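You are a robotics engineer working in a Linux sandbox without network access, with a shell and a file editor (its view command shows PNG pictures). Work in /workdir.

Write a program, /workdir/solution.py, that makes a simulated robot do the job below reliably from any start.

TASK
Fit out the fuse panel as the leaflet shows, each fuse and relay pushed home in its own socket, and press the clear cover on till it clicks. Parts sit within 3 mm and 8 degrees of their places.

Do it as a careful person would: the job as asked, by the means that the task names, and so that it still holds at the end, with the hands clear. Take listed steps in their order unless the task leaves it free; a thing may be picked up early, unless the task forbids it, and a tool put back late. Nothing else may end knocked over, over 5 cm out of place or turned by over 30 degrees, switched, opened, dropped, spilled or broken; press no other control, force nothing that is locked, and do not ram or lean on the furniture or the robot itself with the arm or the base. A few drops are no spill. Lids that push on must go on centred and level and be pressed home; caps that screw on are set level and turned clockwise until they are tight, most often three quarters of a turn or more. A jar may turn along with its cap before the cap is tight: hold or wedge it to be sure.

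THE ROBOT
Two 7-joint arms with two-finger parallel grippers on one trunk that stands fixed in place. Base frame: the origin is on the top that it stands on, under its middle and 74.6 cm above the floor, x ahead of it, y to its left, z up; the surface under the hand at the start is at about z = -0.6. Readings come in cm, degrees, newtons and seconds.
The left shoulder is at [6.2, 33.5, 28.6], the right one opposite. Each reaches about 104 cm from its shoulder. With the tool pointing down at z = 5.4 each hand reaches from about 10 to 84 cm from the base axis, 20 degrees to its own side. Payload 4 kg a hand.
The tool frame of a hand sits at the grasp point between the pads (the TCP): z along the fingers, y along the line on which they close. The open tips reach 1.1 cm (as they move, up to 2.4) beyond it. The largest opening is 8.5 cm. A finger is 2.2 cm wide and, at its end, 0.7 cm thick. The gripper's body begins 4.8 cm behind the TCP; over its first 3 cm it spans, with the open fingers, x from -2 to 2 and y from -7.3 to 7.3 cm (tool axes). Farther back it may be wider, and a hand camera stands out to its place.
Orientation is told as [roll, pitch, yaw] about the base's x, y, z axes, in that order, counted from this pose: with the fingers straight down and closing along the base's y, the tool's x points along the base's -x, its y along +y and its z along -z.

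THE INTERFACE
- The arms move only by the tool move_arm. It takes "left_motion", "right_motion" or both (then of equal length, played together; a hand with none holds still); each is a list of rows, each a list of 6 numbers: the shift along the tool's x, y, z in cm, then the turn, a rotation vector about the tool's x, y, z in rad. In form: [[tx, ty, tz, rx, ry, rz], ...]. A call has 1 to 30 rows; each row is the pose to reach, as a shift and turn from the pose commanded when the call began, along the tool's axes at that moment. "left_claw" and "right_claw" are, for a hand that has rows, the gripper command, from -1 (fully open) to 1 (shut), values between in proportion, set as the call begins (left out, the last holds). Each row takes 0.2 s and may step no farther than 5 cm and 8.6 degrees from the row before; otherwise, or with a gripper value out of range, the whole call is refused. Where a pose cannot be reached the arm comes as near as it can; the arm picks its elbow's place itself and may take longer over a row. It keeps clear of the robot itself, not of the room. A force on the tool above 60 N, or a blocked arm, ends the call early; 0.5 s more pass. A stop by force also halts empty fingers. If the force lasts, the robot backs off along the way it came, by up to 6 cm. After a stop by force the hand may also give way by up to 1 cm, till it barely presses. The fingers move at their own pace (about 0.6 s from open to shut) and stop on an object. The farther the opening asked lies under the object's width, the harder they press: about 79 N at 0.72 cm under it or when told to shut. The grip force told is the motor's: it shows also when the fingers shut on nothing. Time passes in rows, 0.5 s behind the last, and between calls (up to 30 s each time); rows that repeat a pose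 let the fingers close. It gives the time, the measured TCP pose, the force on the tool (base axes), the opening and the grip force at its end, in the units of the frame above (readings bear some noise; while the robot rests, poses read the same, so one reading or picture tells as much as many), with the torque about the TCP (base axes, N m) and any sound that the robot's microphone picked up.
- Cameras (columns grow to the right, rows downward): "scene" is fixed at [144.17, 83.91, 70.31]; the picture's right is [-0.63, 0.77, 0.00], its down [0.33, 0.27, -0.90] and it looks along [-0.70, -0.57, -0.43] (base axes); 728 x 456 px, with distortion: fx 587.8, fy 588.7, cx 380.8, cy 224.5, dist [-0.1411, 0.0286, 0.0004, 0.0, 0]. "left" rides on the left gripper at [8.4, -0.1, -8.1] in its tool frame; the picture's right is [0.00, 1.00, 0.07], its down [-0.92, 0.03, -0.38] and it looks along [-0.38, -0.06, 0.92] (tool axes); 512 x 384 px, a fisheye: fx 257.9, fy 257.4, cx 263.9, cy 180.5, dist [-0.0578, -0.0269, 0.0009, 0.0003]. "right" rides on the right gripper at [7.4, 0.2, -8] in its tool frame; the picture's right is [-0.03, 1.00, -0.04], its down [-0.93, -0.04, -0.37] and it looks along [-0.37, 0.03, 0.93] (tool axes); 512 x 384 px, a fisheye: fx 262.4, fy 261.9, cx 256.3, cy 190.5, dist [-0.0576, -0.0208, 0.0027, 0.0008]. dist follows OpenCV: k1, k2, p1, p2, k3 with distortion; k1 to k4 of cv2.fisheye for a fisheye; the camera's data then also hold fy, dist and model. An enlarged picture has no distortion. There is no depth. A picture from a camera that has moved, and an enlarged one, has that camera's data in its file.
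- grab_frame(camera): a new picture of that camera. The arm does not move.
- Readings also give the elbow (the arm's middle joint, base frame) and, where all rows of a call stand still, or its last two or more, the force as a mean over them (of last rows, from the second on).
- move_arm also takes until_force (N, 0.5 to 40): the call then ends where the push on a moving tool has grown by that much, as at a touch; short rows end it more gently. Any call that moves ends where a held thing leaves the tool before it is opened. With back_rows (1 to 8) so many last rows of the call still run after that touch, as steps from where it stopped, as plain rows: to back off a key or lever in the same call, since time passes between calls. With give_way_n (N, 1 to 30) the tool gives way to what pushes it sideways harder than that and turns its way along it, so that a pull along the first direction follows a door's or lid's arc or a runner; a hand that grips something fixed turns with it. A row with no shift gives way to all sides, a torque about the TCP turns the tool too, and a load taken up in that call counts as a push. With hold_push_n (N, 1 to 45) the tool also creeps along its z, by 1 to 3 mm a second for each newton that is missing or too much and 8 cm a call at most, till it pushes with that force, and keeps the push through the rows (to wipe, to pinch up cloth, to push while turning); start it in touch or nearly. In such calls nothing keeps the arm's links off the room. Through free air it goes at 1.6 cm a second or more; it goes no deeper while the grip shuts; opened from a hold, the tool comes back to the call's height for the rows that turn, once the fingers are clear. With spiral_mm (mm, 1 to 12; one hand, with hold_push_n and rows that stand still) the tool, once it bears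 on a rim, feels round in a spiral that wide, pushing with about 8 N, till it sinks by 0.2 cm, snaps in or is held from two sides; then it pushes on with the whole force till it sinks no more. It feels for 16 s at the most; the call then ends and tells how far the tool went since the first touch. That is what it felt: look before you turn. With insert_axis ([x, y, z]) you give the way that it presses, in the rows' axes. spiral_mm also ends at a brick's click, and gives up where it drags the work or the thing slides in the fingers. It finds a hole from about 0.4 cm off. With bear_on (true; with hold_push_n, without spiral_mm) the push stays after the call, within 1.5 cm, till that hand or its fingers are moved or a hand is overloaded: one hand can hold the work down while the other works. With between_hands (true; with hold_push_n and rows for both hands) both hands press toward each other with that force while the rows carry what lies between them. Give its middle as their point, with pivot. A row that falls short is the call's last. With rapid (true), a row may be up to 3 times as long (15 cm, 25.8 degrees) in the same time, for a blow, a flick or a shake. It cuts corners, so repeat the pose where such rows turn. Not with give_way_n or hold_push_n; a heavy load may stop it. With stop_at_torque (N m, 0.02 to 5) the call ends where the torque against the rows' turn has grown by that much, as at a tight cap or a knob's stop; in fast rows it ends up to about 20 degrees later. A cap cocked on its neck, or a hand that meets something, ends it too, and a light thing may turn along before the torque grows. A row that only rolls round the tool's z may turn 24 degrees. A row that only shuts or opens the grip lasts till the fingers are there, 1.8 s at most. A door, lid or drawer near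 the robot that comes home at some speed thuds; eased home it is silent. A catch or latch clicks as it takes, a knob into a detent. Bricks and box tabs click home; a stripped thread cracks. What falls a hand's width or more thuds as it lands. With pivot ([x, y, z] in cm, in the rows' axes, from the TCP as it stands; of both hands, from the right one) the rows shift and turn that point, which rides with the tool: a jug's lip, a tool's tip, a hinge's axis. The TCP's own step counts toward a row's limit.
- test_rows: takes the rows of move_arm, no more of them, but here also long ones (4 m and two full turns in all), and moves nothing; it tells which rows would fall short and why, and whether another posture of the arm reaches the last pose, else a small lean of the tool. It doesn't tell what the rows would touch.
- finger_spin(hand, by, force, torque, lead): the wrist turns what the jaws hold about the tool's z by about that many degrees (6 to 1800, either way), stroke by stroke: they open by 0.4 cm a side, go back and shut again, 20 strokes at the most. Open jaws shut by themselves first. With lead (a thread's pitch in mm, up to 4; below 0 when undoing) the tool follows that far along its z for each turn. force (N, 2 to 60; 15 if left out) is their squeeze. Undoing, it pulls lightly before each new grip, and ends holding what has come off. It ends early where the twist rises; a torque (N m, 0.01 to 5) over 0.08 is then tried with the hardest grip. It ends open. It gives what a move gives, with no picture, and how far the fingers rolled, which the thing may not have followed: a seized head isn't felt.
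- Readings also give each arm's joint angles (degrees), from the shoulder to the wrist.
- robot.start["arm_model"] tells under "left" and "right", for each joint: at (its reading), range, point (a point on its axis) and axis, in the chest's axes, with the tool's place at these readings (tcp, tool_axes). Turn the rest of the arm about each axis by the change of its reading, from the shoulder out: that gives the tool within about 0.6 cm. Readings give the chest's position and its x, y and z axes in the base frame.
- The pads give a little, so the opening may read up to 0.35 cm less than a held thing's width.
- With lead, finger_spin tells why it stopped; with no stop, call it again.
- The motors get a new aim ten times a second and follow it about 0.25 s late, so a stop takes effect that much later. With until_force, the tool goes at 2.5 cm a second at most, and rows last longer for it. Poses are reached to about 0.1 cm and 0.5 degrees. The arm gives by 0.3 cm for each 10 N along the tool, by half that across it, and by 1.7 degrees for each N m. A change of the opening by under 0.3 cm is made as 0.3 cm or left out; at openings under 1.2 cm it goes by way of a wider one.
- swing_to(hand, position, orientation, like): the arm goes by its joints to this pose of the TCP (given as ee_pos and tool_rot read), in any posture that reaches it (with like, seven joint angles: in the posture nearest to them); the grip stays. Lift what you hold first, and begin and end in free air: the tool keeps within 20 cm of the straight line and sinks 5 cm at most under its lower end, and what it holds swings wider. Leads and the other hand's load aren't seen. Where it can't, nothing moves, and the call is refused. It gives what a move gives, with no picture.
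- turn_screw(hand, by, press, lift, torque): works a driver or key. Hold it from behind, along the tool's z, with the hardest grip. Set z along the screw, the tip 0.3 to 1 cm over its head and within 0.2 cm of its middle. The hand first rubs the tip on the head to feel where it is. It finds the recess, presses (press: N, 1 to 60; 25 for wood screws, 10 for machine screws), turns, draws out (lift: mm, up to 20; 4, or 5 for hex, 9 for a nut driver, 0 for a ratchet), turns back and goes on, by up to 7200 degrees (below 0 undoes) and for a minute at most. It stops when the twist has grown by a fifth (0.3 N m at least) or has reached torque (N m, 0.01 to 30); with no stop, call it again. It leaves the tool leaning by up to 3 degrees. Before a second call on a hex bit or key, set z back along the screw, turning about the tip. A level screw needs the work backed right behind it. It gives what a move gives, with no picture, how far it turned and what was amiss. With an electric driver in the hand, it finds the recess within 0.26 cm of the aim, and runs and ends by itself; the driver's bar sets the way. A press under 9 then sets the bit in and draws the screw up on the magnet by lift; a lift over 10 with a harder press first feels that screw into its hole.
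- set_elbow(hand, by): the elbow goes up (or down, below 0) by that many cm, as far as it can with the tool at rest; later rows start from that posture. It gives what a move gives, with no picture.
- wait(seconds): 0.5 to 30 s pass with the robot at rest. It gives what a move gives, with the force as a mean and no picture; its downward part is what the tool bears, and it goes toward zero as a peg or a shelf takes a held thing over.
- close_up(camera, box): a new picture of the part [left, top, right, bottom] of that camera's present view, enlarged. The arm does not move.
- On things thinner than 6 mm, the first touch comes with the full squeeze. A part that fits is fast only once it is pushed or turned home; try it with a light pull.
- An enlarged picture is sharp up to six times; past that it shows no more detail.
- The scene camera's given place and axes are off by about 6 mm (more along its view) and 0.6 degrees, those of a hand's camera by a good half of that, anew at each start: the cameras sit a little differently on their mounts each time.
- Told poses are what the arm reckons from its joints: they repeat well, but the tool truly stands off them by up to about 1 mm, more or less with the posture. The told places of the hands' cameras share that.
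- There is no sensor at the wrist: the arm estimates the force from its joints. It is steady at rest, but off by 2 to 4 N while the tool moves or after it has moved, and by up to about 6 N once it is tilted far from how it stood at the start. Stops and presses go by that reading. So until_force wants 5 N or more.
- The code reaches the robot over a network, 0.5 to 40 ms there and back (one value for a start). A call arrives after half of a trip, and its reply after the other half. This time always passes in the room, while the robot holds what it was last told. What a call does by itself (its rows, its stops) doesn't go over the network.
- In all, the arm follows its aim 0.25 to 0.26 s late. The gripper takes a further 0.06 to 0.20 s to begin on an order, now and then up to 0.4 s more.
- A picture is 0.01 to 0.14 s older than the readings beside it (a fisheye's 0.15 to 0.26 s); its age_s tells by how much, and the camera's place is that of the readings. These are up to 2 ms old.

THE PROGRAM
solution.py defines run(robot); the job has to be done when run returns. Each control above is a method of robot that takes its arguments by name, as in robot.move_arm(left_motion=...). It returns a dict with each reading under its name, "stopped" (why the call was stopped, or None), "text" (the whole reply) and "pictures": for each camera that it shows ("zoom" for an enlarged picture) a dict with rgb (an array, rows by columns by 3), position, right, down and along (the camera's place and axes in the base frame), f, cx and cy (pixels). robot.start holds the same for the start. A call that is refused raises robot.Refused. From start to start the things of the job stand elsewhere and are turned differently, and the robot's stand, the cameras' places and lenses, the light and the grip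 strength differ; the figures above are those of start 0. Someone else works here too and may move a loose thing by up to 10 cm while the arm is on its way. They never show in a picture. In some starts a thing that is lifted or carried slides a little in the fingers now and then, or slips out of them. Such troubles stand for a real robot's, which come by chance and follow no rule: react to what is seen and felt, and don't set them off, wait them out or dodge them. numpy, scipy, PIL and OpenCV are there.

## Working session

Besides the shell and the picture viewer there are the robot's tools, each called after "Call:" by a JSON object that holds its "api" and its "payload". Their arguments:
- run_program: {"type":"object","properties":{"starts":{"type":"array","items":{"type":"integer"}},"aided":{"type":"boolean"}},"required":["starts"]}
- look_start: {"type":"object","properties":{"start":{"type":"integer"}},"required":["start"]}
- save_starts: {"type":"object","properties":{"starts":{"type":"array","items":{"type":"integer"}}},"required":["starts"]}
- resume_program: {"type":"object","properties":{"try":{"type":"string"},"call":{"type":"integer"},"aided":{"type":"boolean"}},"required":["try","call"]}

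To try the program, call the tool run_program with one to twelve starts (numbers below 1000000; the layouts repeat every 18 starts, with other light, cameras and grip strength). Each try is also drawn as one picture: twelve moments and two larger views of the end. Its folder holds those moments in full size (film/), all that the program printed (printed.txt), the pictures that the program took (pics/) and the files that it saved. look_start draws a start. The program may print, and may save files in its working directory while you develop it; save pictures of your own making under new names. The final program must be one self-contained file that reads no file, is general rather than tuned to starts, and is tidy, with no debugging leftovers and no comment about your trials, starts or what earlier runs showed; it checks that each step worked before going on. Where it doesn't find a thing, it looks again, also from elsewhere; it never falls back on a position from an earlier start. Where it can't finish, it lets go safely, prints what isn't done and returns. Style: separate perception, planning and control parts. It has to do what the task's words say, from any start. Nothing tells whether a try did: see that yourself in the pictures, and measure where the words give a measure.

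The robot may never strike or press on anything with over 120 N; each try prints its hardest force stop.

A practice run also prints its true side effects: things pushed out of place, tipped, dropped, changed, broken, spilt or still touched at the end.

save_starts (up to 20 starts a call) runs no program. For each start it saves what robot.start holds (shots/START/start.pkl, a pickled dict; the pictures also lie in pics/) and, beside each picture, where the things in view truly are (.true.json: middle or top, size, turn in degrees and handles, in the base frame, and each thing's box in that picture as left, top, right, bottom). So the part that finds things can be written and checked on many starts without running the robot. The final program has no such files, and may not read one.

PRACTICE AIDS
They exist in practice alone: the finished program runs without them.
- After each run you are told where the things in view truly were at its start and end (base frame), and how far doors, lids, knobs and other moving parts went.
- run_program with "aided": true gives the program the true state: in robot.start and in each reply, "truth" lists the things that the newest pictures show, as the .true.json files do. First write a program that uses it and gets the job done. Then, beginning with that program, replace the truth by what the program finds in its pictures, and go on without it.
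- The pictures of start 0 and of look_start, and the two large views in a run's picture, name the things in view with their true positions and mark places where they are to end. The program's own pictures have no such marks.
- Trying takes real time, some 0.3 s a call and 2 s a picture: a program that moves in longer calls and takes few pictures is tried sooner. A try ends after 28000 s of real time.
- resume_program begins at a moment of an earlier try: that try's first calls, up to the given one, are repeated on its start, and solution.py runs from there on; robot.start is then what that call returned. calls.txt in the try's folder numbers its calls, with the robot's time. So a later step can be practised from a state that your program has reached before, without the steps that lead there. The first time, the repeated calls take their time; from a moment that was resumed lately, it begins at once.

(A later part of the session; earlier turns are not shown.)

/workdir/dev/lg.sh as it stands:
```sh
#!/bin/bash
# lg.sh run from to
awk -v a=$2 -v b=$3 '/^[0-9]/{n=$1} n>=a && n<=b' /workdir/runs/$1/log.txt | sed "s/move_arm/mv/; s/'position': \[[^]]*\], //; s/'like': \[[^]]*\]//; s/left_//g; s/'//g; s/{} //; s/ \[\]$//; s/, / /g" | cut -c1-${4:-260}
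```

```bash
cd /workdir && f(){ dev/lg.sh $1 $2 $3 120 | sed 's/ q\[.*//; s/ t=[0-9.]*//; s/mv left//' ; }; f 018_start7 320 334; echo; f 018_start13 486 490
```

```text
320  -> [54.82 3.46 9.29] [-0.1 -40.1 -4.5] F[-1.8 -0.6 1.6] op 2.72 23.5
## hand 20 A q0.93 dtip[-0.   -0.03 -0.01] rot[-0.1  0.   0. ] vs twenty d[-0.01  0.01 -0.07] tilt 0/0
322  {until_force: 10} -> [54.85 3.47 5.9] [0.0 -40.1 -4.5] F[-2.0 1.1 0.3] op 2.72 23.2
323  {hold_push_n: 9 spiral_mm: 4} -> [54.63 3.54 4.9] [-1.1 -41.3 -4.3] F[-0.5 -10.1 7.3] op 2.72 22.9 q
324  {claw: 0.26} -> [54.62 3.54 4.89] [-1.2 -41.4 -4.0] F[-2.4 -0.4 1.4] op 3.12 0.0
325  -> [54.69 4.33 13.36] [-0.3 -40.6 -4.3] F[-1.8 -0.3 0.6] op 3.12 0.1
## inserted 1 20 A -0.74
326 swing_to left -> [54.77 -13.07 15.57] [-2.2 -35.4 -58.5] F[0.0 -0.2 2.9] op 3.12 0.0
327 swing_to left -> [56.93 3.29 15.64] [0.1 -0.2 -94.5] F[-2.1 0.6 2.1] op 3.12 0.0
328  {claw: 1.0} -> [56.91 3.33 8.87] [0.1 -0.1 -94.5] F[-0.2 1.5 1.1] op 0.0 60.5
329  -> [56.91 3.32 6.99] [0.1 -0.1 -94.5] F[-1.1 1.9 1.7] op 0.0 61.2
330  -> [56.83 3.35 6.73] [0.1 -0.1 -94.5] F[-1.4 1.5 2.0] op 0.0 60.5
331  -> [56.84 3.35 6.43] [0.1 -0.1 -94.5] F[-2.3 0.4 2.1] op 0.0 60.4
332  -> [56.93 3.31 6.26] [0.1 -0.1 -94.5] F[-1.7 0.3 2.0] op 0.0 60.6
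333  -> [56.82 3.36 5.89] [0.1 -0.1 -94.5] F[-2.0 -0.4 2.1] op 0.0 60.7
334  -> [56.85 3.34 5.92] [0.1 -0.1 -94.5] F[-2.2 -0.4 2.1] op 0.0 60.5
## press -0.78 2.1 False

486  -> [49.87 34.2 7.4] [-0.4 0.1 137.4] F[-1.5 0.2 17.2] op 0.0 17.0
487  -> [49.87 34.18 7.35] [-0.5 0.1 137.4] F[-0.8 0.9 20.4] op 0.0 16.6
488  -> [49.85 34.16 7.27] [-0.5 0.1 137.4] F[-1.5 0.6 24.7] op 0.0 17.2
489  -> [49.85 34.16 7.24] [-0.5 0.2 137.4] F[-2.4 -0.4 29.5] op 0.0 16.9
490  -> [49.74 34.12 6.86] [-0.1 -0.1 137.3] F[0.3 1.3 0.5] op 0.0 17.1
```

```bash
cd /workdir && wc -l src/*.py && cat src/42_skills.py
```

```text
   114 src/00_head.py
    69 src/10_view.py
   187 src/11_panel.py
    67 src/12_colour.py
   349 src/13_shape.py
   143 src/14_find.py
    89 src/15_bench.py
   229 src/30_kin.py
    46 src/31_views.py
   209 src/32_grasp.py
   144 src/40_arm.py
   214 src/41_workplace.py
   286 src/42_skills.py
    27 src/50_job.py
  2173 total
# ======================================================================================
# Control: taking, laying down, inserting and pushing home
# ======================================================================================

ENTRY_SHARE = 0.45      # of its stroke, a thing goes in under a light push
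SQUEEZE = 0.3           # the jaws are asked to close this much under a thing's width
TOUCH, LIGHT_PUSH, FIRM_PUSH = 10, 9, 48


class Fitter:
    def __init__(self, place):
        self.place = place
        self.held, self.grip, self.width = None, None, None
        self.last_seen = {}
        self.tried_grips = []

    @property
    def arm(self):
        return self.place.arm

    def _views_of(self, thing):
        return self.arm.wide_views() if thing.kind == "cover" else [self.arm.close_up(thing.centre, thing.radius + 0.8)]

    def _lose(self, thing):
        place = self.place
        self.last_seen[thing.kind] = thing.centre
        place.loose = [other for other in place.loose if other is not thing]
        place.placed = {index: other for index, other in place.placed.items() if other is not thing}

    # ---- choosing what to do

    def _spots(self, thing, carrier):
        place = self.place
        return free_spots(thing, carrier, place.arms[0], place.panel, place.clutter(thing))

    def _handy_poses(self, thing, carrier):
        place = self.place
        return handy_poses(thing, self._spots(thing, carrier), place.arms[0], place.clutter(thing))

    def plan(self, thing, socket):
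        """A transfer straight into the socket or, failing that, to a handier place; or None."""
        place = self.place
        seats = both_ways_round(thing.seat(socket, ENTRY_SHARE * thing.stroke))
        for arm in place.arms:
            handy = self._handy_poses(thing, arm)
            for margin, skew_deg in ((0.25, 0), (0.08, 0), (0.15, 15), (0.15, -15), (0.15, 28), (0.15, -28)):
                boxes = place.obstacles(arm, thing, margin)
                for targets in (handy,) if skew_deg else (seats, handy):
                    plan = plan_transfer(arm, thing, targets, boxes, targets is seats, self.tried_grips, skew_deg)
                    if plan:
                        return plan
        return None

    # ---- taking and holding

    def _look_again(self, thing):
        """Checks from close by that the thing is still where the plan has it, and sharpens its pose."""
        place, before = self.place, thing.frame
        views, solids = self._views_of(thing), place.solids(thing)
        if not place.lies_squarely(thing):
            quality, frame = best_fit(views, thing, [before], (0.15, 0.15, 0.01, 0.3, 0.3, 1), solids)
        elif thing.kind == "cover":
            quality, frame = best_fit(views, thing, [before], (0.1, 0.1, 0.004, 0.1, 0.1, 1), solids)
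        else:
            quality, frame = fit_lying(views, thing, thing.centre, place.panel.bench, solids)
        if quality < min(0.45, 0.65 * thing.quality):
            thing.quality = 0.0
            raise Trouble("it does not look as expected")
        thing.frame = min(both_ways_round(frame), key=lambda way: difference(way, before)[1])
        distance, degrees = difference(thing.frame, before)
        if distance > 0.5 or degrees > 7:
            raise Trouble("it lies a little differently")

    def take(self, plan):
        place, arm, thing = self.place, plan.arm, plan.thing
        high, hover, _, _ = pick_path(thing.frame @ plan.skew @ plan.grip)
        place.use(arm)
        arm.travel(high, plan.joints, place.obstacles(arm))
        arm.move(hover, plan.opening, rest=3)
        self._look_again(thing)
        _, _, tool, lifted = pick_path(thing.frame @ plan.skew @ plan.grip)
        self.tried_grips.append(tool)
        arm.move(backed_off(tool, 3.5))
        arm.move(tool, until_force=TOUCH)
        if difference(arm.tool, tool)[0] < 0.3:
            arm.set_opening(plan.width - SQUEEZE)
        if not self._feels(plan.width):
            arm.set_opening(plan.opening)
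            arm.move(backed_off(arm.aim, 3.5), speed=8)
            thing.quality = 0.0
            raise Trouble("the fingers did not close on it")
        place.loose.remove(thing)
        self.held, self.width = thing, plan.width
        self.grip = plan.grip @ pose(position=(inverse(tool) @ arm.tool)[:3, 3] * [1, 0, 1])
        arm.load_balls = as_balls(transform(inverse(self.grip), np.vstack([box.surface(3.0) for box in thing.boxes(np.eye(4))])), 0.5)
        arm.move(lifted, speed=10, rest=2)
        self._check_grip()

    def _feels(self, width):
        """Whether the fingers press on something of this width."""
        return self.arm.squeeze > 5 and -0.4 < self.arm.opening - width < 0.2

    def _check_hold(self):
        if not self._feels(self.width):
            raise Trouble("it has slipped out of the fingers")
        self.held.frame = self.arm.tool @ inverse(self.grip)

    def _check_grip(self):
        """Sees how the thing sits in the fingers; tells by how much it has shifted."""
        self._check_hold()
        thing, before = self.held, self.held.frame
        share, frame = fit_in_hand(self._views_of(thing), thing, self.arm.tool, self.grip)
        if share < 0.3:
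            raise Trouble("it cannot be made out in the fingers")
        thing.frame, self.grip = frame, inverse(frame) @ self.arm.tool
        return norm(transform(frame, thing.skin()) - transform(before, thing.skin())).max()

    def _carry(self, targets):
        """Brings the held thing over one of the target poses, and returns that."""
        arm, boxes = self.arm, self.place.obstacles(self.arm)
        for target, joints in itertools.islice(plan_placings(arm, self.grip, self.width, targets, boxes), 3):
            try:
                arm.travel(place_path(target @ self.grip)[0], joints, boxes)
                return target
            except Trouble as trouble:
                self.held.frame = arm.tool @ inverse(self.grip)
                self._check_hold()
                print(f"Trying another way: {trouble}")
                self._rise()
        raise Trouble("it cannot be brought there as it is held")

    def _rise(self):
        self.arm.move(shifted(self.arm.aim, LIFT * Z), speed=10)

    def _let_go(self, gap):
        self.held, self.arm.load_balls = None, HAND_BALLS[:0]
        self.arm.set_opening(self.width + gap)
        self._rise()

    def lay_down(self, targets):
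        arm, thing = self.arm, self.held
        target = self._carry(targets)
        arm.move(shifted(target, 2.5 * Z) @ self.grip)
        self._check_hold()
        arm.move(shifted(target, 0.03 * Z) @ self.grip, until_force=TOUCH)
        self._check_hold()
        thing.frame = target
        self.place.loose.insert(0, thing)
        self._let_go(1.3)

    def drag(self, thing):
        """Draws a thing that cannot be gripped where it lies into the open, under the fingertips."""
        place = self.place
        for arm in place.arms if thing.centre[2] < place.panel.centre[2] else ():
            boxes = place.obstacles(arm, thing)
            plan = plan_drag(arm, thing, place.panel.centre, boxes, place.clutter(thing))
            if plan:
                (above, start, end, _), joints = plan
                place.use(arm)
                arm.travel(above, joints, boxes)
                arm.move(shifted(start, 2 * Z), 0.0, rest=3)
                arm.move(shifted(start, -1.4 * Z), until_force=TOUCH)
                if arm.stopped:
                    arm.push_down(LIGHT_PUSH, (end - start)[:3, 3], speed=3)
                    thing.frame = shifted(thing.frame, (arm.tool - start)[:3, 3] * [1, 1, 0])
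                thing.quality = 0.0
                self._rise()
                return
        thing.quality = 0.0
        raise Trouble("the fingers cannot get at it")

    # ---- fitting

    def insert(self, index, targets):
        """Stands the held thing in its socket with a light push, and lets go of it."""
        place, arm, thing = self.place, self.arm, self.held
        target = self._carry(targets)
        socket = pose(target[:3, :3], place.panel.socket(index)[:3, 3])
        arm.snapped = False
        arm.move(thing.seat(socket, -3.6) @ self.grip, rest=2)
        for aside in (0, 0.3, -0.3):
            if self._check_grip() > 0.3:
                if not is_clear(place_path(shifted(target, 0.4 * Z) @ self.grip), [self.width], place.obstacles(arm)):
                    raise Trouble("it has slid in the fingers")
                arm.move(thing.seat(socket, -3.6) @ self.grip)
            arm.move(thing.seat(socket @ pose(position=aside * X), -0.25) @ self.grip, until_force=TOUCH)
            self._check_hold()
            if thing.tip_in(socket)[2] > 0.8:
                raise Trouble("something is in its way")
            arm.push_down(LIGHT_PUSH, rest=2, spiral_mm=4)
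            self._check_hold()
            tip = thing.tip_in(socket)
            if tip[2] < -0.25 and norm(tip[:2]) < 0.7:
                thing.frame = thing.seat(socket, min(-tip[2], thing.stroke))
                place.placed[index] = thing
                self._let_go(RELEASE_GAP)
                return
            arm.move(thing.seat(socket, -3.6) @ self.grip, speed=6, rest=2)
        raise Trouble("it did not find its socket")

    def push_home(self, index):
        """Presses on the top of a thing that stands in its socket, harder and harder till it snaps in."""
        place, arm = self.place, self.arm
        thing = place.placed[index]
        home = thing.seat(place.panel.socket(index), thing.stroke)
        plan = plan_press(arm, thing, home, place.obstacles(arm, thing))
        if not plan:
            raise Trouble("its socket is out of reach")
        pressed, joints = plan
        arm.travel(shifted(pressed, LIFT * Z), joints, place.obstacles(arm))
        arm.move(shifted(pressed, 2.2 * Z), 0.0, rest=3)
        arm.move(shifted(pressed, 0.35 * Z), speed=4)
        height = arm.press(pressed, FIRM_PUSH)
        self._rise()
        if height < -0.45:
            self._lose(thing)
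            raise Trouble("it does not stand in its socket")
        thing.frame = shifted(home, max(height, 0) * Z)
        if height > 0.3 or not arm.snapped:
            place.loose.insert(0, place.placed.pop(index))
            raise Trouble("it did not snap in")

    def recover(self):
        """Leaves the hand empty and in free air."""
        place, arm, thing = self.place, self.arm, self.held
        if gaps(place.obstacles(arm), carried(arm.tool, arm.hand_balls)).min() < 2.0:
            self._rise()
        if thing is None:
            return
        arm.wait()
        for poses in (lambda: self._handy_poses(thing, arm), lambda: poses_as_held(thing, self._spots(thing, arm))):
            if arm.squeeze > 5:
                try:
                    self.width = arm.opening
                    self.lay_down(poses())
                    thing.quality = 0.0
                    return
                except Trouble as trouble:
                    print(f"Not laid down: {trouble}")
        self._lose(thing)
        if arm.squeeze > 5:
            arm.move(shifted(arm.aim, -30 * Z), until_force=TOUCH)
        self._let_go(1.3)

    def _locate(self, kind):
        """A loose thing of a kind whose pose is known; one that is in doubt or has gone astray comes first."""
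        place = self.place
        thing = next((thing for thing in place.loose if thing.kind == kind), None)
        if thing and thing.quality == 0.0:
            spot = thing.frame
            place.inspect(thing, 3.0)
            if thing.quality < 0.45:
                thing.frame = spot
                self._lose(thing)
        if not thing or kind in self.last_seen:
            place.search(kind, self.last_seen.pop(kind, None))
        return next(thing for thing in place.loose if thing.kind == kind)

    def advance(self, index):
        """Takes the next step for a socket; tells whether its thing is home."""
        place = self.place
        if index in place.placed:
            self.push_home(index)
            return True
        thing = self._locate(place.labels[index])
        plan = self.plan(thing, place.panel.socket(index))
        if not plan:
            self.drag(thing)
            return False
        self.take(plan)
        if plan.inserting:
            self.insert(index, plan.targets)
        else:
            self.lay_down(plan.targets)
        return False

    def fit(self, index):
        self.tried_grips = []
        for _ in range(14):
            try:
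                if self.advance(index):
                    return True
            except Trouble as trouble:
                print(f"{self.place.labels[index]}: {trouble}")
                self.recover()
        return False
```

```bash
cd /workdir && cat src/40_arm.py && cat src/50_job.py
```

```text
# ======================================================================================
# Control: one arm with its gripper and camera
# ======================================================================================

FULL_OPENING = 8.5


class Arm:
    def __init__(self, robot, side):
        self.robot, self.side = robot, side
        self.kinematics = Kinematics(robot.start, side)
        self.snapped = False
        self._read(robot.start)
        self.aim = self.tool
        self.start_view = View(robot.start["pictures"][side])
        self.told_camera = inverse(self.tool) @ self.start_view.told
        self.camera = Camera()
        self.load_balls = HAND_BALLS[:0]

    def _read(self, reply):
        self.tool = tool_pose(reply, self.side)
        self.joints = np.radians(reply[f"{self.side}_joint angles"])
        self.opening = reply[f"{self.side}_opening"]
        self.squeeze = reply[f"{self.side}_finger_force"]
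        self.force = np.array(reply[f"{self.side}_force"], float)
        self.stopped = reply.get("stopped")
        heard = " ".join(line for line in reply.get("text", "").split("\n") if "heard" in line)
        self.snapped |= "snap" in heard or "click" in heard

    @property
    def camera_place(self):
        return (self.told_camera @ self.camera.mount)[:3, 3]

    @property
    def hand_balls(self):
        spread = 1 + 0.16 * max(self.opening - 3.5, 0) * np.outer([2, 2, 1, 1] + [0] * 6, [0, 1, 0, 0])
        return np.vstack([HAND_BALLS * spread, self.load_balls])

    def bulk(self):
        """Boxes for the arm as it stands."""
        rods, tool = arm_rods(self.kinematics, self.joints)
        return [Box.rod(*rod) for rod in rods] + [Box.between(tool, (-3, -5, -15), (8, 5, 1), 2.5)]

    def wait(self, seconds=0.5):
        self._read(self.robot.wait(seconds=seconds))

    def travel(self, tool, joints, boxes):
        """Goes round the boxes, by the joints, to a pose in a given posture."""
        route = plan_route(self.kinematics, self.joints, joints, boxes, self.hand_balls)
        if route is None:
            raise Trouble("no free way for the arm")
        stages = [stage for a, b in zip([self.joints] + route, route) for stage in swing_stages(self.kinematics, a, b)]
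        for stage in stages[:-1]:
            self._swing(stage)
        self._swing(joints, tool)

    def _swing(self, joints, target=None, splits=3):
        """One swing or, if the robot finds no way for that, its two halves."""
        target = self.kinematics.forward(joints)[0] if target is None else target
        angles = Rotation.from_matrix(target[:3, :3] @ TOOL_DOWN).as_euler("xyz", degrees=True)
        try:
            self._read(self.robot.swing_to(hand=self.side, position=target[:3, 3].tolist(),
                                           orientation=angles.tolist(), like=np.degrees(joints).tolist()))
        except self.robot.Refused as refusal:
            if not splits:
                raise Trouble(f"a swing was refused: {refusal}") from None
            self._swing((self.joints + joints) / 2, None, splits - 1)
            self._swing(joints, target, splits - 1)
        self._settle_aim(target)
        if not self.arrived:
            raise Trouble(f"a swing fell short: {self.stopped}")

    def _settle_aim(self, target):
        distance, degrees = difference(self.tool, target)
        self.arrived = not self.stopped and distance < 0.4 and degrees < 2.0
        self.aim = target if self.arrived else self.tool

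    def move(self, target, opening=None, speed=15.0, rest=0, **options):
        """Goes straight to a pose at a speed in cm/s, then stands still for some rows."""
        step = inverse(self.aim) @ target
        row = np.r_[step[:3, 3], rotation_vector(step[:3, :3])]
        count = int(np.clip(np.ceil(max(norm(row[:3]) * 5 / speed, norm(row[3:]) / 0.13)), 1, 30 - rest))
        options[f"{self.side}_motion"] = [(row * min(k / count, 1)).tolist() for k in range(1, count + rest + 1)]
        if opening is not None:
            options[f"{self.side}_claw"] = float(np.clip(1 - 2 * opening / FULL_OPENING, -1, 1))
        try:
            self._read(self.robot.move_arm(**options))
        except self.robot.Refused as refusal:
            raise Trouble(f"a move was refused: {refusal}") from None
        self._settle_aim(target)
        if "hold_push_n" in options:
            self.aim = self.tool

    def set_opening(self, opening):
        self.move(self.aim, opening)

    def push_down(self, force, shift=0 * Z, **options):
        self.move(shifted(self.aim, shift), hold_push_n=force, insert_axis=(-self.aim[2, :3]).tolist(), **options)

    def press(self, goal, force):
        """Presses down towards a pose, step by step, till a snap is heard there or the force is reached; then eases off.

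        The arm yields sideways under the load, and would tip what it presses on; each step makes up for that.
        Tells how far above the goal the tool has stayed.
        """
        self.stopped = None
        for _ in range(20):
            miss = (goal - self.tool)[:3, 3]
            if self.stopped or self.force[2] > force or miss[2] > 0.45 or (self.snapped and miss[2] > -0.2 and self.force[2] > 12):
                break
            aim = shifted(self.aim, 0.7 * (miss + 0.02 * self.force) * [1, 1, 0] - 0.27 * Z)
            self.move(aim)
            self.aim = self.tool if self.stopped else aim
        height = (self.tool - goal)[2, 3]
        self.move(shifted(goal, height * Z), speed=8)
        return height

    def pixel(self, point):
        return self.start_view.project(point, self.tool @ self.told_camera @ self.camera.mount)

    def whole_view(self):
        return View(self.robot.grab_frame(camera=self.side)["pictures"][self.side], self.camera)

    def enlarge(self, low, high):
        low, high = (np.clip(corner, 0, self.start_view.size) for corner in (low, high))
        if (high - low).min() < 16:
            raise Trouble("the place is out of the camera's view")
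        reply = self.robot.close_up(camera=self.side, box=[float(v) for v in (*low, *high)])
        return View(reply["pictures"]["zoom"], self.camera)

    def close_up(self, point, radius):
        """An enlarged picture of a ball about a point."""
        pixels = self.pixel(point + radius * unit(grid(*[[-1, 0, 1]] * 3)))
        middle, half = (pixels.min(0) + pixels.max(0)) / 2, np.ptp(pixels, axis=0).max() / 2
        return self.enlarge(middle - half, middle + half)

    def wide_views(self):
        """Most of what the camera sees above the fingers, in two halves."""
        views = []
        for way in (-1, 1):
            corners = self.camera_place + np.array([(0.42, 0.8 * way, 1), (-0.48, -0.08 * way, 1)]) @ SIGHT_AXES.T
            pixels = self.pixel(transform(self.tool, corners))
            views.append(self.enlarge(pixels.min(0), pixels.max(0)))
        return views
# ======================================================================================
# The job
# ======================================================================================

LEAFLET_ORDER = (*RELAYS, *FUSES, "cover")


def run(robot):
    place = Workplace(robot)
    fitter = Fitter(place)
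    try:
        place.take_stock()
    except Trouble as trouble:
        print(f"Nothing is fitted: {trouble}.")
        return
    to_do = sorted(range(len(place.labels)), key=lambda index: LEAFLET_ORDER.index(place.labels[index]))
    try:
        for index in list(to_do):
            if (place.labels[index] != "cover" or to_do == [index]) and fitter.fit(index):
                to_do.remove(index)
    except Trouble as trouble:
        print(f"Stopping: {trouble}.")
    place.park(place.arm)
    if to_do:
        print("Not fitted:", ", ".join(place.labels[index] for index in to_do))
    else:
        print("All relays and fuses are home, and the cover is on.")
```

```bash
cd /workdir && cat src/41_workplace.py && cat src/32_grasp.py
```

```text
# ======================================================================================
# Control: moving about the workplace and looking at it
# ======================================================================================

class Workplace:
    """What is known of the bench, and the moves by which the robot gets to know it. One arm works at a time."""

    def __init__(self, robot):
        self.start_views = [View(picture) for picture in robot.start["pictures"].values()]
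        self.arms = [Arm(robot, side) for side in ("left", "right")]
        self.arm = None
        self.stand = robot_stand([arm.kinematics.shoulder for arm in self.arms])
        self.fixtures = [Box.between(np.eye(4), (-60, -150, -20), (160, 150, 25))]      # until the bench is surveyed
        self.floor = []
        self.panel, self.labels, self.relay_words, self.sightings = None, [], {}, {}
        self.casts_deg = range(-15, 16, 5)
        self.loose, self.placed = [], {}

    def thing_boxes(self, without=None):
        return [box for thing in (*self.loose, *self.placed.values()) if thing is not without for box in thing.boxes(thing.frame)]

    def solids(self, without=None):
        """What is known exactly enough to tell what it hides: the panel with all that stands in it."""
        return self.panel.boxes() + [box for thing in self.placed.values() if thing is not without for box in thing.boxes(thing.frame)]

    def clutter(self, without=None, margin=0.0):
        return self.stand + [box.grown(margin) for box in self.fixtures] + self.thing_boxes(without)

    def obstacles(self, arm, without=None, margin=0.0):
        """What an arm has to keep clear of once it is the working one."""
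        resting = [other for other in self.arms if other is not arm and other is not self.arm]
        return self.clutter(without, margin) + self.floor + [box for other in resting for box in other.bulk()]

    def go_to_any(self, arm, tools, costs):
        """Goes to the cheapest of the poses that can be reached, if any."""
        boxes = self.obstacles(arm)
        free = gaps(boxes, carried(tools, arm.hand_balls)).min(1) > 2.0
        tools, costs = tools[free], costs[free]
        for _, k, joints in itertools.islice(best_postures(arm.kinematics, tools[:, None], costs, arm.joints, boxes), 4):
            try:
                arm.travel(tools[k], joints[0], boxes)
                return True
            except Trouble as trouble:
                print(f"Trying another way: {trouble}")
        return False

    def park(self, arm):
        spots = np.array([(22, 60, 42), (35, 55, 45)]) * [1, np.sign(arm.kinematics.shoulder[1]), 1]
        tools = pose(turn(Z, np.arange(0, 360, 30)) @ TOOL_DOWN, spots[:, None]).reshape(-1, 4, 4)
        self.go_to_any(arm, tools, np.repeat([0.0, 10.0], 12))

    def use(self, arm):
        """Makes an arm the working one; its camera is calibrated the first time."""
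        if arm is not self.arm:
            self.park(next(other for other in self.arms if other is not arm))
            self.arm = arm
        if arm.camera.palette is None:
            self._sight_panel()
            self._calibrate()

    def look_from(self, side, target, distances, spare=4.0):
        """Brings the camera before a target, as nearly from the given side as it can."""
        arm = self.arm
        tools, costs = view_poses(arm.camera_place, target, unit(side), distances)
        eyes = transform(tools, [arm.camera_place])[:, 0]
        clear = in_sight(eyes, target, self.stand, spare)
        if self.floor:
            clear &= in_sight(eyes, target + Z, self.fixtures, 0.0)
        arrived = self.go_to_any(arm, tools[clear], costs[clear])
        arm.wait()
        return arrived

    # ---- the panel

    def find_panel(self):
        score, self.panel = max((search_panel(view) for view in self.start_views), key=lambda found: found[0])
        for arm, spot in itertools.product(self.arms, ((50, 20, 0), (30, 0, 0), (60, 45, 0))):
            if score < 0.6:
                self.arm = arm
                if self.look_from(Z, np.multiply(spot, [1, np.sign(arm.kinematics.shoulder[1]), 1]), (60, 52)):
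                    score, self.panel = search_panel(arm.whole_view())
                self.park(arm)
        if score < 0.6:
            raise Trouble("the fuse panel is nowhere to be seen")
        # The first arm is the one that stands nearer, and rather before the leaflet than behind it.
        self.arms.sort(key=lambda arm: norm(arm.kinematics.shoulder - self.panel.centre) + 0.3 * arm.kinematics.shoulder @ self.panel.frame[:3, 1])
        self.arm = None
        self.use(self.arms[0])

    def _sight_panel(self):
        outward = unit((self.panel.centre - self.arm.kinematics.shoulder) * [1, 1, 0])
        sightings = self.sightings.setdefault(self.arm.camera, [])
        for azimuth_deg in (180, 90, 0, -90, -135, 135, 45, -45):
            if len(sightings) < 4 and self.look_from(Z + 0.7 * turn(Z, azimuth_deg) @ outward, self.panel.centre, (38, 44, 50, 56), 8):
                self._add_sighting()
        if len(sightings) < 3:
            raise Trouble("the panel's pads could not be made out")

    def _add_sighting(self):
        sighting = sight_panel(self.arm.close_up(self.panel.centre, 12.5), self.panel)
        if sighting:
            self.sightings[self.arm.camera].append(sighting)

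    def _calibrate(self):
        self.panel, mounts = calibrate(self.sightings, self.panel)
        for camera, mount in mounts.items():
            camera.mount = mount
            camera.palette = Palette([view for view, _, _ in self.sightings[camera]], self.panel)

    def read_panel(self):
        if not self.look_from(Z, self.panel.centre, (36, 42, 50), 8):
            raise Trouble("the panel's labels could not be looked at")
        views = [self.arm.close_up(spot, 6.0) for spot in self.panel.place(grid((-4.5, 4.5), (-4.5, 0.0), [0]))]
        self.labels = read_labels(views, self.panel) + ["cover"]
        self.relay_words = {kind: relay_word(views, self.panel, index) for index, kind in enumerate(self.labels) if kind in PALE_RELAYS}

    # ---- the loose things

    def survey(self, viewpoints):
        """Wide views of the bench round the panel, each from where most that is new can be seen."""
        arm, views = self.arm, []
        cells = self.panel.place(grid(range(-48, 49, 4), range(-32, 37, 4), [-PANEL_HEIGHT]))
        tools, times_seen = survey_poses(arm.camera_place, self.panel), np.zeros(len(cells))
        for _ in range(viewpoints):
            gain = covered(tools, arm.camera_place, cells) @ 0.45 ** times_seen
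            if self.go_to_any(arm, tools, 25 * (1 - gain / gain.max())):
                arm.wait()
                views += arm.wide_views()
                eye = views[-1].position
                times_seen += covered(arm.tool, arm.camera_place, cells) & in_sight(eye, cells, self.stand + arm.bulk()[:2])
                tools = tools[norm(transform(tools, [arm.camera_place])[:, 0] - eye) > 10]
                if not self.floor and covered(arm.tool, arm.camera_place, self.panel.centre[None])[0]:
                    self._add_sighting()
        return views

    def take_stock(self):
        """Finds the panel, what its labels ask for, the parts, the cover and all that is in the way."""
        self.find_panel()
        views = self.survey(7)
        self._calibrate()
        self.read_panel()
        panel = self.panel
        candidates = find_things(views, self.labels, panel, self.solids() + self.stand[:1])
        self.floor = [Box.between(np.eye(4), (-200, -200, -20), (200, 200, panel.bench + 0.05))]
        self.loose = choose_parts(candidates, self.labels, self.casts_deg)
        self._map_fixtures(views, [thing for thing in self.loose if thing.quality > 0.57 or thing.kind == "cover"])
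        self._confirm(candidates, self.labels, [])
        if not any(thing.kind == "cover" for thing in self.loose):
            self.search("cover", None)
        self._map_fixtures(views, self.loose)
        self.casts_deg = [np.median([0] + [(thing.hue - HUES_DEG[thing.kind] + 180) % 360 - 180 for thing in self.loose if thing.is_fuse])]

    def _map_fixtures(self, views, things):
        solids = self.stand + self.panel.boxes() + [box for thing in things for box in thing.boxes(thing.frame)]
        racks = find_racks(views, self.panel, solids)
        self.fixtures = self.panel.boxes() + racks + [Relief(views, self.panel, solids + racks)]

    def lies_squarely(self, thing):
        return any(abs(thing.centre[2] - self.panel.bench - rest[2, 3]) < 0.05 and abs(thing.frame[2, :3] @ rest[2, :3]) > 0.9995
                   for rest in thing.rests)

    def _is_plain(self, thing):
        """Whether the wide views leave no doubt about what a thing is and how it lies."""
        alone = min(box.distance(thing.centre) for box in self.clutter(thing)) > 3.0
        return thing.quality > 0.6 and alone and self.lies_squarely(thing) and thing.kind not in PALE_RELAYS

    def _confirm(self, candidates, kinds, others):
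        """Chooses among the candidates, looking closely at each chosen one that is in doubt."""
        inspected = []
        while True:
            chosen = choose_parts(candidates, kinds, self.casts_deg)
            self.loose = chosen + others
            doubtful = [thing for thing in chosen if thing not in inspected and not self._is_plain(thing)]
            if not doubtful:
                return chosen
            inspected.append(min(doubtful, key=lambda thing: norm(thing.centre - self.arm.tool[:3, 3])))
            self.inspect(inspected[-1])

    def inspect(self, thing, reach=1.3):
        """Looks at a thing from several sides, the first of them its top's, and finds its pose anew."""
        is_cover, views, fit = thing.kind == "cover", [], (0.0, thing.frame)
        first = unit(thing.frame[:3, 2] * [1, 1, 0] + 0.01 * (thing.centre - self.panel.centre) * [1, 1, 0])
        for azimuth_deg in (0, 100, -100):
            if self.look_from(Z + 0.8 * turn(Z, azimuth_deg) @ first, thing.centre, (34, 42, 50) if is_cover else (24, 32, 42, 52), 1.5):
                views.append(self.arm.close_up(thing.centre, thing.radius + reach))
                fit = fit_lying(views, thing, thing.centre, self.panel.bench, self.solids(), reach)
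                if len(views) == 2 and fit[0] > (0.5 if is_cover else 0.66):
                    break
        if views and not is_cover:
            leaning_fit = fit_anyhow(views, thing, thing.centre, self.solids())
            fit = lying_or_leaning(fit, leaning_fit, 0.06)
        thing.quality, thing.frame = fit
        if views and thing.is_fuse:
            thing.hue = measure_hue(views, thing)
        if views and thing.kind in PALE_RELAYS and len(self.relay_words) == 2:
            thing.horn_evidence = horn_evidence(views, thing, self.relay_words)
        return views

    def search(self, kind, spot):
        """Looks for a missing thing, first round the spot where it last was, then all over the bench."""
        views, others = [], list(self.loose)
        for sides in ((X, -X), (Y, -Y), ()) if spot is not None else ((),):
            for side in sides:
                if self.look_from(Z + 0.35 * self.panel.frame[:3, :3] @ side, np.r_[spot[:2], self.panel.bench], (42, 50)):
                    views += self.arm.wide_views()
            if not sides:
                views = self.survey(9)
            region = Box(pose(position=spot), (0, 0, 60), 24) if sides else None
            candidates = [thing for on_panel in (False, True) for thing in
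                          find_things(views, [kind], self.panel, self.panel.boxes() + self.stand[:1] + self.thing_boxes(), on_panel, region)]
            if any(thing.quality > 0.46 for thing in self._confirm(candidates, [kind], others)):
                return
            self.loose = list(others)
        raise Trouble("it is nowhere to be seen")
# ======================================================================================
# Planning: how to take a thing and where to put it
# ======================================================================================

Transfer = collections.namedtuple("Transfer", "cost arm thing skew grip width opening joints targets inserting")
LIFT = 9.0
RELEASE_GAP = 0.4


def backed_off(tools, distance):
    return tools @ pose(position=-distance * Z)


def pick_path(tools):
    """Arriving, looking, gripping and lifted: (..., 4, 4, 4)."""
    hover = backed_off(tools, 7.0)
    return np.stack([shifted(hover, 4 * Z), hover, tools, shifted(tools, LIFT * Z)], -3)


def place_path(tools):
    return np.stack([shifted(tools, LIFT * Z), tools], -3)


def grip_ways(thing, frame, inserting):
    """The ways to close the fingers on two sides of a thing: tool poses in its frame, widths and costs.

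    For inserting, the fingers have to point more or less along the pins.
    """
    spans = [(X, 2 * thing.half[0], 0.0, 0.0), (Y, 2 * thing.half[1], 0.0, 6.0 * (thing.kind == "cover"))]
    if thing.kind != "cover":
        spans.append((Z, thing.half[2] - thing.tip, -thing.stroke / 2, 8.0))
    ways, widths, costs = [], [], []
    for (axis, width, middle, cost), way in itertools.product(spans, (1, -1)):
        for along in turn(axis, np.arange(0, 360, 5)) @ np.roll(axis, 1):
            axes = np.stack([np.cross(way * axis, along), way * axis, along], -1)
            ways.append(pose(axes, middle * Z - fingertip(width) * along))
            widths.append(width)
            costs.append(cost)
    ways, widths = np.array(ways), np.array(widths)
    camera_up, slant, pointing_up = (frame @ ways)[:, 2, :3].T
    tilt, lean = np.degrees(np.arccos(np.clip([-pointing_up, -ways[:, 2, 2]], -1, 1)))
    costs = costs + 0.04 * tilt + (np.maximum(tilt - 50, 0) / 7) ** 2 + inserting * 0.17 * lean
    good = (tilt < 67) & (np.abs(slant) < 0.5) & (camera_up > -0.6) & (lean < (47 if inserting else 181))
    return ways[good], widths[good], costs[good]


def grips_along(thing, way):
    """Shifts one way of gripping over the thing's sides: the tool poses that hold well, and their costs."""
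    if abs(way[2, 1]) > 0.5:
        touches = np.array([(x, y + t, 0) for x, y in thing.pins for t in spread(-thing.pin_half, thing.pin_half, 0.1)])
        area, overlap = 0.06, 0.15
    else:
        touches = grid(*[[0] if abs(closing) > 0.5 else spread(-h, h, 0.1) for h, closing in zip(thing.half, way[:3, 1])])
        area, overlap = 0.01, 0.0
    across, along = (touches @ way[:3, [0, 2]] + [0, overlap]).T
    shifts = grid(np.arange(-1.8, 1.81, 0.2), [0], np.arange(along.min() + 0.3, min(along.max(), along.min() + 3.2) + 0.4, 0.07))
    held = (np.abs(across - shifts[:, :1]) < 1.1) & (along < shifts[:, 2:])
    good = held.sum(1) * area > 0.28
    if thing.kind == "cover":
        width = 2 * np.abs(way[:3, 1]) @ thing.half
        good &= clearance(way @ pose(position=shifts), [width], thing.boxes(np.eye(4))[1:], 1.5) > 0.25
    held, shifts = held[good], shifts[good]
    off_middle = norm(held @ touches * [1, 1, 0.4]) / held.sum(1)
    return way @ pose(position=shifts), 2 / (held.sum(1) * area) + 1.5 * off_middle + 0.1 * np.abs(shifts[:, 0])


def clearance(tools, openings, boxes, depth=np.inf):
    """How much room the gripper has at each pose, or its part within a depth from the fingertips."""
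    skin = np.vstack([gripper_skin(round(opening, 1)) for opening in openings])
    skin = skin[skin[:, 2] > skin[:, 2].max() - depth]
    return gaps(boxes, carried(tools, skin), 1.0).min(-1)


def is_clear(path, openings, boxes):
    """Whether the gripper passes along a path of poses that have the same orientation."""
    shares = np.array([0, 0.15, 0.5, 0.85, 1])[:, None, None, None]
    return clearance(path[:-1] + shares * np.diff(path, axis=0), openings, boxes).min() > 0


def roomy_grips(grips, costs, frame, path_of, openings, boxes):
    """Those of the grips for which there is room at a pose of the thing, best first, with new costs."""
    room = clearance(frame @ grips, openings, boxes, 1.5)
    grips, costs = grips[room > 0], (costs + 2.5 * np.maximum(0.3 - room, 0))[room > 0]
    order = costs.argsort()
    for rank in (0, 1, 2, 4, 8, 16, 32, 64, 128):
        if rank < len(order) and is_clear(path_of(frame @ grips[order[rank]]), openings, boxes):
            return grips[order[rank:]], costs[order[rank:]]
    return grips[:0], costs[:0]


def plan_transfer(arm, thing, targets, boxes, inserting, shunned, skew_deg=0.0):
    """The best way for an arm to take a thing and bring it into one of the target poses, or None.

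    It keeps away from the shunned tool poses if it can. With a skew the fingers come askew by that
    angle, and turn the thing as they close.
    """
    skew = pose(turn(thing.frame[2, :3], skew_deg))
    frame = thing.frame @ skew
    ways, widths, way_costs = grip_ways(thing, frame, inserting)
    for tool in shunned:
        way_costs += [15 * np.exp(-norm(np.divide(difference(frame @ way, tool), (5, 15))) ** 2) for way in ways]
    at_pick, at_both, plans = {}, {}, []

    def can_pick(k):
        span = widths[k] if thing.kind == "cover" else np.ptp(thing.skin() @ (skew @ ways[k])[:3, 1])
        all_grips = grips_along(thing, ways[k])
        for spare in (1.3, 0.6):
            grips, costs = roomy_grips(*all_grips, frame, pick_path, [widths[k], span + spare], boxes)
            if len(grips):
                at_pick[k] = grips, costs + 2.0 * (spare < 1), span + spare
                return True
        return False

    def can_place(k, target):
        at_both[k, target] = roomy_grips(*at_pick[k][:2], targets[target], place_path, [widths[k], widths[k] + RELEASE_GAP], boxes)
        return len(at_both[k, target][0]) > 0

    picks = best_postures(arm.kinematics, pick_path(frame @ ways), way_costs, arm.joints, boxes, can_pick)
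    for pick_cost, k, joints in itertools.islice(picks, 25):
        places = best_postures(arm.kinematics, place_path(targets @ ways[k]), np.zeros(len(targets)), joints[-1], boxes,
                               functools.partial(can_place, k))
        for place_cost, target, _ in itertools.islice(places, 1):
            grips, costs = at_both[k, target]
            plans.append(Transfer(pick_cost + place_cost + costs[0], arm, thing, skew, grips[0], widths[k], at_pick[k][2],
                                  joints[0], targets, inserting))
        if len(plans) == 3:
            break
    return min(plans, key=lambda plan: plan.cost, default=None)


def plan_placings(arm, grip, width, targets, boxes):
    """Yields those of the target poses that suit a thing in the hand, best first, each with the posture above it."""
    paths = place_path(targets @ grip)
    places = best_postures(arm.kinematics, paths, np.zeros(len(paths)), arm.joints, boxes,
                           lambda k: is_clear(shifted(paths[k], 0.4 * Z), [width], boxes))
    return ((targets[k], joints[0]) for _, k, joints in places)


def free_spots(thing, carrier, fitter, panel, clutter):
    """The best free spots on the bench for one arm to lay a thing down and another to take it, with their costs."""
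    spots = panel.place(grid(range(-45, 46, 4), range(-30, 31, 4), [-PANEL_HEIGHT]))
    spots = spots[gaps(clutter, as_balls(spots, thing.radius + 2.0)) > 0]
    reaches = np.array([norm((spots - arm.kinematics.shoulder)[:, :2]) for arm in (carrier, fitter)])
    costs = 0.08 * norm(spots - thing.centre) + 0.05 * norm(spots - panel.centre)
    costs += 0.5 * np.maximum(np.abs(reaches - [[50], [60]]) - 18, 0).sum(0)
    return [(spots[k], costs[k]) for k in costs.argsort()[:24]]


def all_round(rest, spot):
    return pose(turn(Z, np.arange(0, 360, 30)), spot) @ rest


def handy_poses(thing, spots, fitter, clutter):
    """Poses in which a thing can lie at the spots so that an arm can take it for inserting."""
    frames, tools, costs = [], [], []
    for rest in thing.rests:
        ways, _, way_costs = grip_ways(thing, rest, True)
        for spot, cost in spots:
            for frame in all_round(rest, spot):
                frames.append(frame)
                tools.append(shifted(frame @ ways[way_costs.argmin()], 0.5 * Z))
                costs.append(cost)
    paths = pick_path(np.reshape(tools, (-1, 4, 4)))
    handy = best_postures(fitter.kinematics, paths[:, ::2], costs, None, clutter,
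                          lambda k: gaps(clutter, carried(paths[k], HAND_BALLS)).min() > 0.5)
    return both_ways_round([frames[k] for _, k, _ in itertools.islice(handy, 14)])


def poses_as_held(thing, spots):
    """Poses in which a thing just touches the bench at the spots, tilted as it is."""
    axes = thing.frame[:3, :3]
    rest = pose(axes, -(thing.skin() @ axes[2]).min() * Z)
    return np.reshape([all_round(rest, spot) for spot, _ in spots[:8]], (-1, 4, 4))


def touch_poses(leans_deg, yaws_deg):
    """Tool poses in which the shut fingertips touch the origin from above, and their costs."""
    sides = leaning(leans_deg, 12)
    tilts = rotation(unit(np.cross(Z, sides)) * np.arccos(sides[:, 2:]))
    axes = (tilts[:, None] @ turn(Z, yaws_deg) @ TOOL_DOWN).reshape(-1, 3, 3)
    corners = grid((-1.1, 1.1), (-0.68, 0.68), [fingertip(0)]) @ np.swapaxes(axes, 1, 2)
    lowest = corners[..., 2:] < corners[..., 2:].min(1, keepdims=True) + 1e-3
    costs = 0.8 * np.degrees(np.arccos(np.minimum(-axes[:, 2, 2], 1))) + 6 / lowest.sum(1).ravel()
    return pose(axes, -(corners * lowest).sum(1) / lowest.sum(1)), costs


def plan_press(arm, thing, home, boxes):
    """The tool's pose with the fingertips on a thing that is home, and the posture above that; or None."""
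    tools, costs = touch_poses((0, 8, 15, 22), (0, 90, 180, 270))
    paths = place_path(home @ shifted(tools, thing.half[2] * Z))
    presses = best_postures(arm.kinematics, paths, costs + 3 * np.abs(tools[:, 0, 0]), arm.joints, boxes,
                            lambda k: is_clear(paths[k], [0.0], boxes))
    return next(((paths[k, 1], joints[0]) for _, k, joints in presses), None)


def plan_drag(arm, thing, toward, boxes, clutter):
    """A path on which the fingertips draw a thing over the bench to where there is more room, and its first posture."""
    points = transform(thing.frame, thing.skin())
    top = np.r_[thing.centre[:2], points[:, 2].max()]
    shifts = 7 * turn(Z, np.arange(0, 360, 30)) @ X
    swept = points + np.multiply.outer(np.linspace(0.15, 1, 6), shifts)[..., None, :]
    shifts = shifts[gaps(clutter, as_balls(swept, 0.3)).min((0, 2)) > 0]
    gains = 4 * gaps(clutter, as_balls(top + shifts + 9 * Z), 12) + 4 * shifts @ unit(toward - top)
    tools, costs = touch_poses((0, 12, 24, 34), np.arange(0, 360, 45))
    starts = shifted(tools, top + 0 * shifts[:, None])
    paths = np.concatenate([place_path(starts), place_path(shifted(starts, shifts[:, None]))[:, :, ::-1]], 2).reshape(-1, 4, 4, 4)
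    drags = best_postures(arm.kinematics, paths, (0.3 * costs - gains[:, None]).ravel(), arm.joints, boxes,
                          lambda k: is_clear(paths[k], [0.0], boxes))
    return next(((paths[k], joints[0]) for _, k, joints in drags), None)
```

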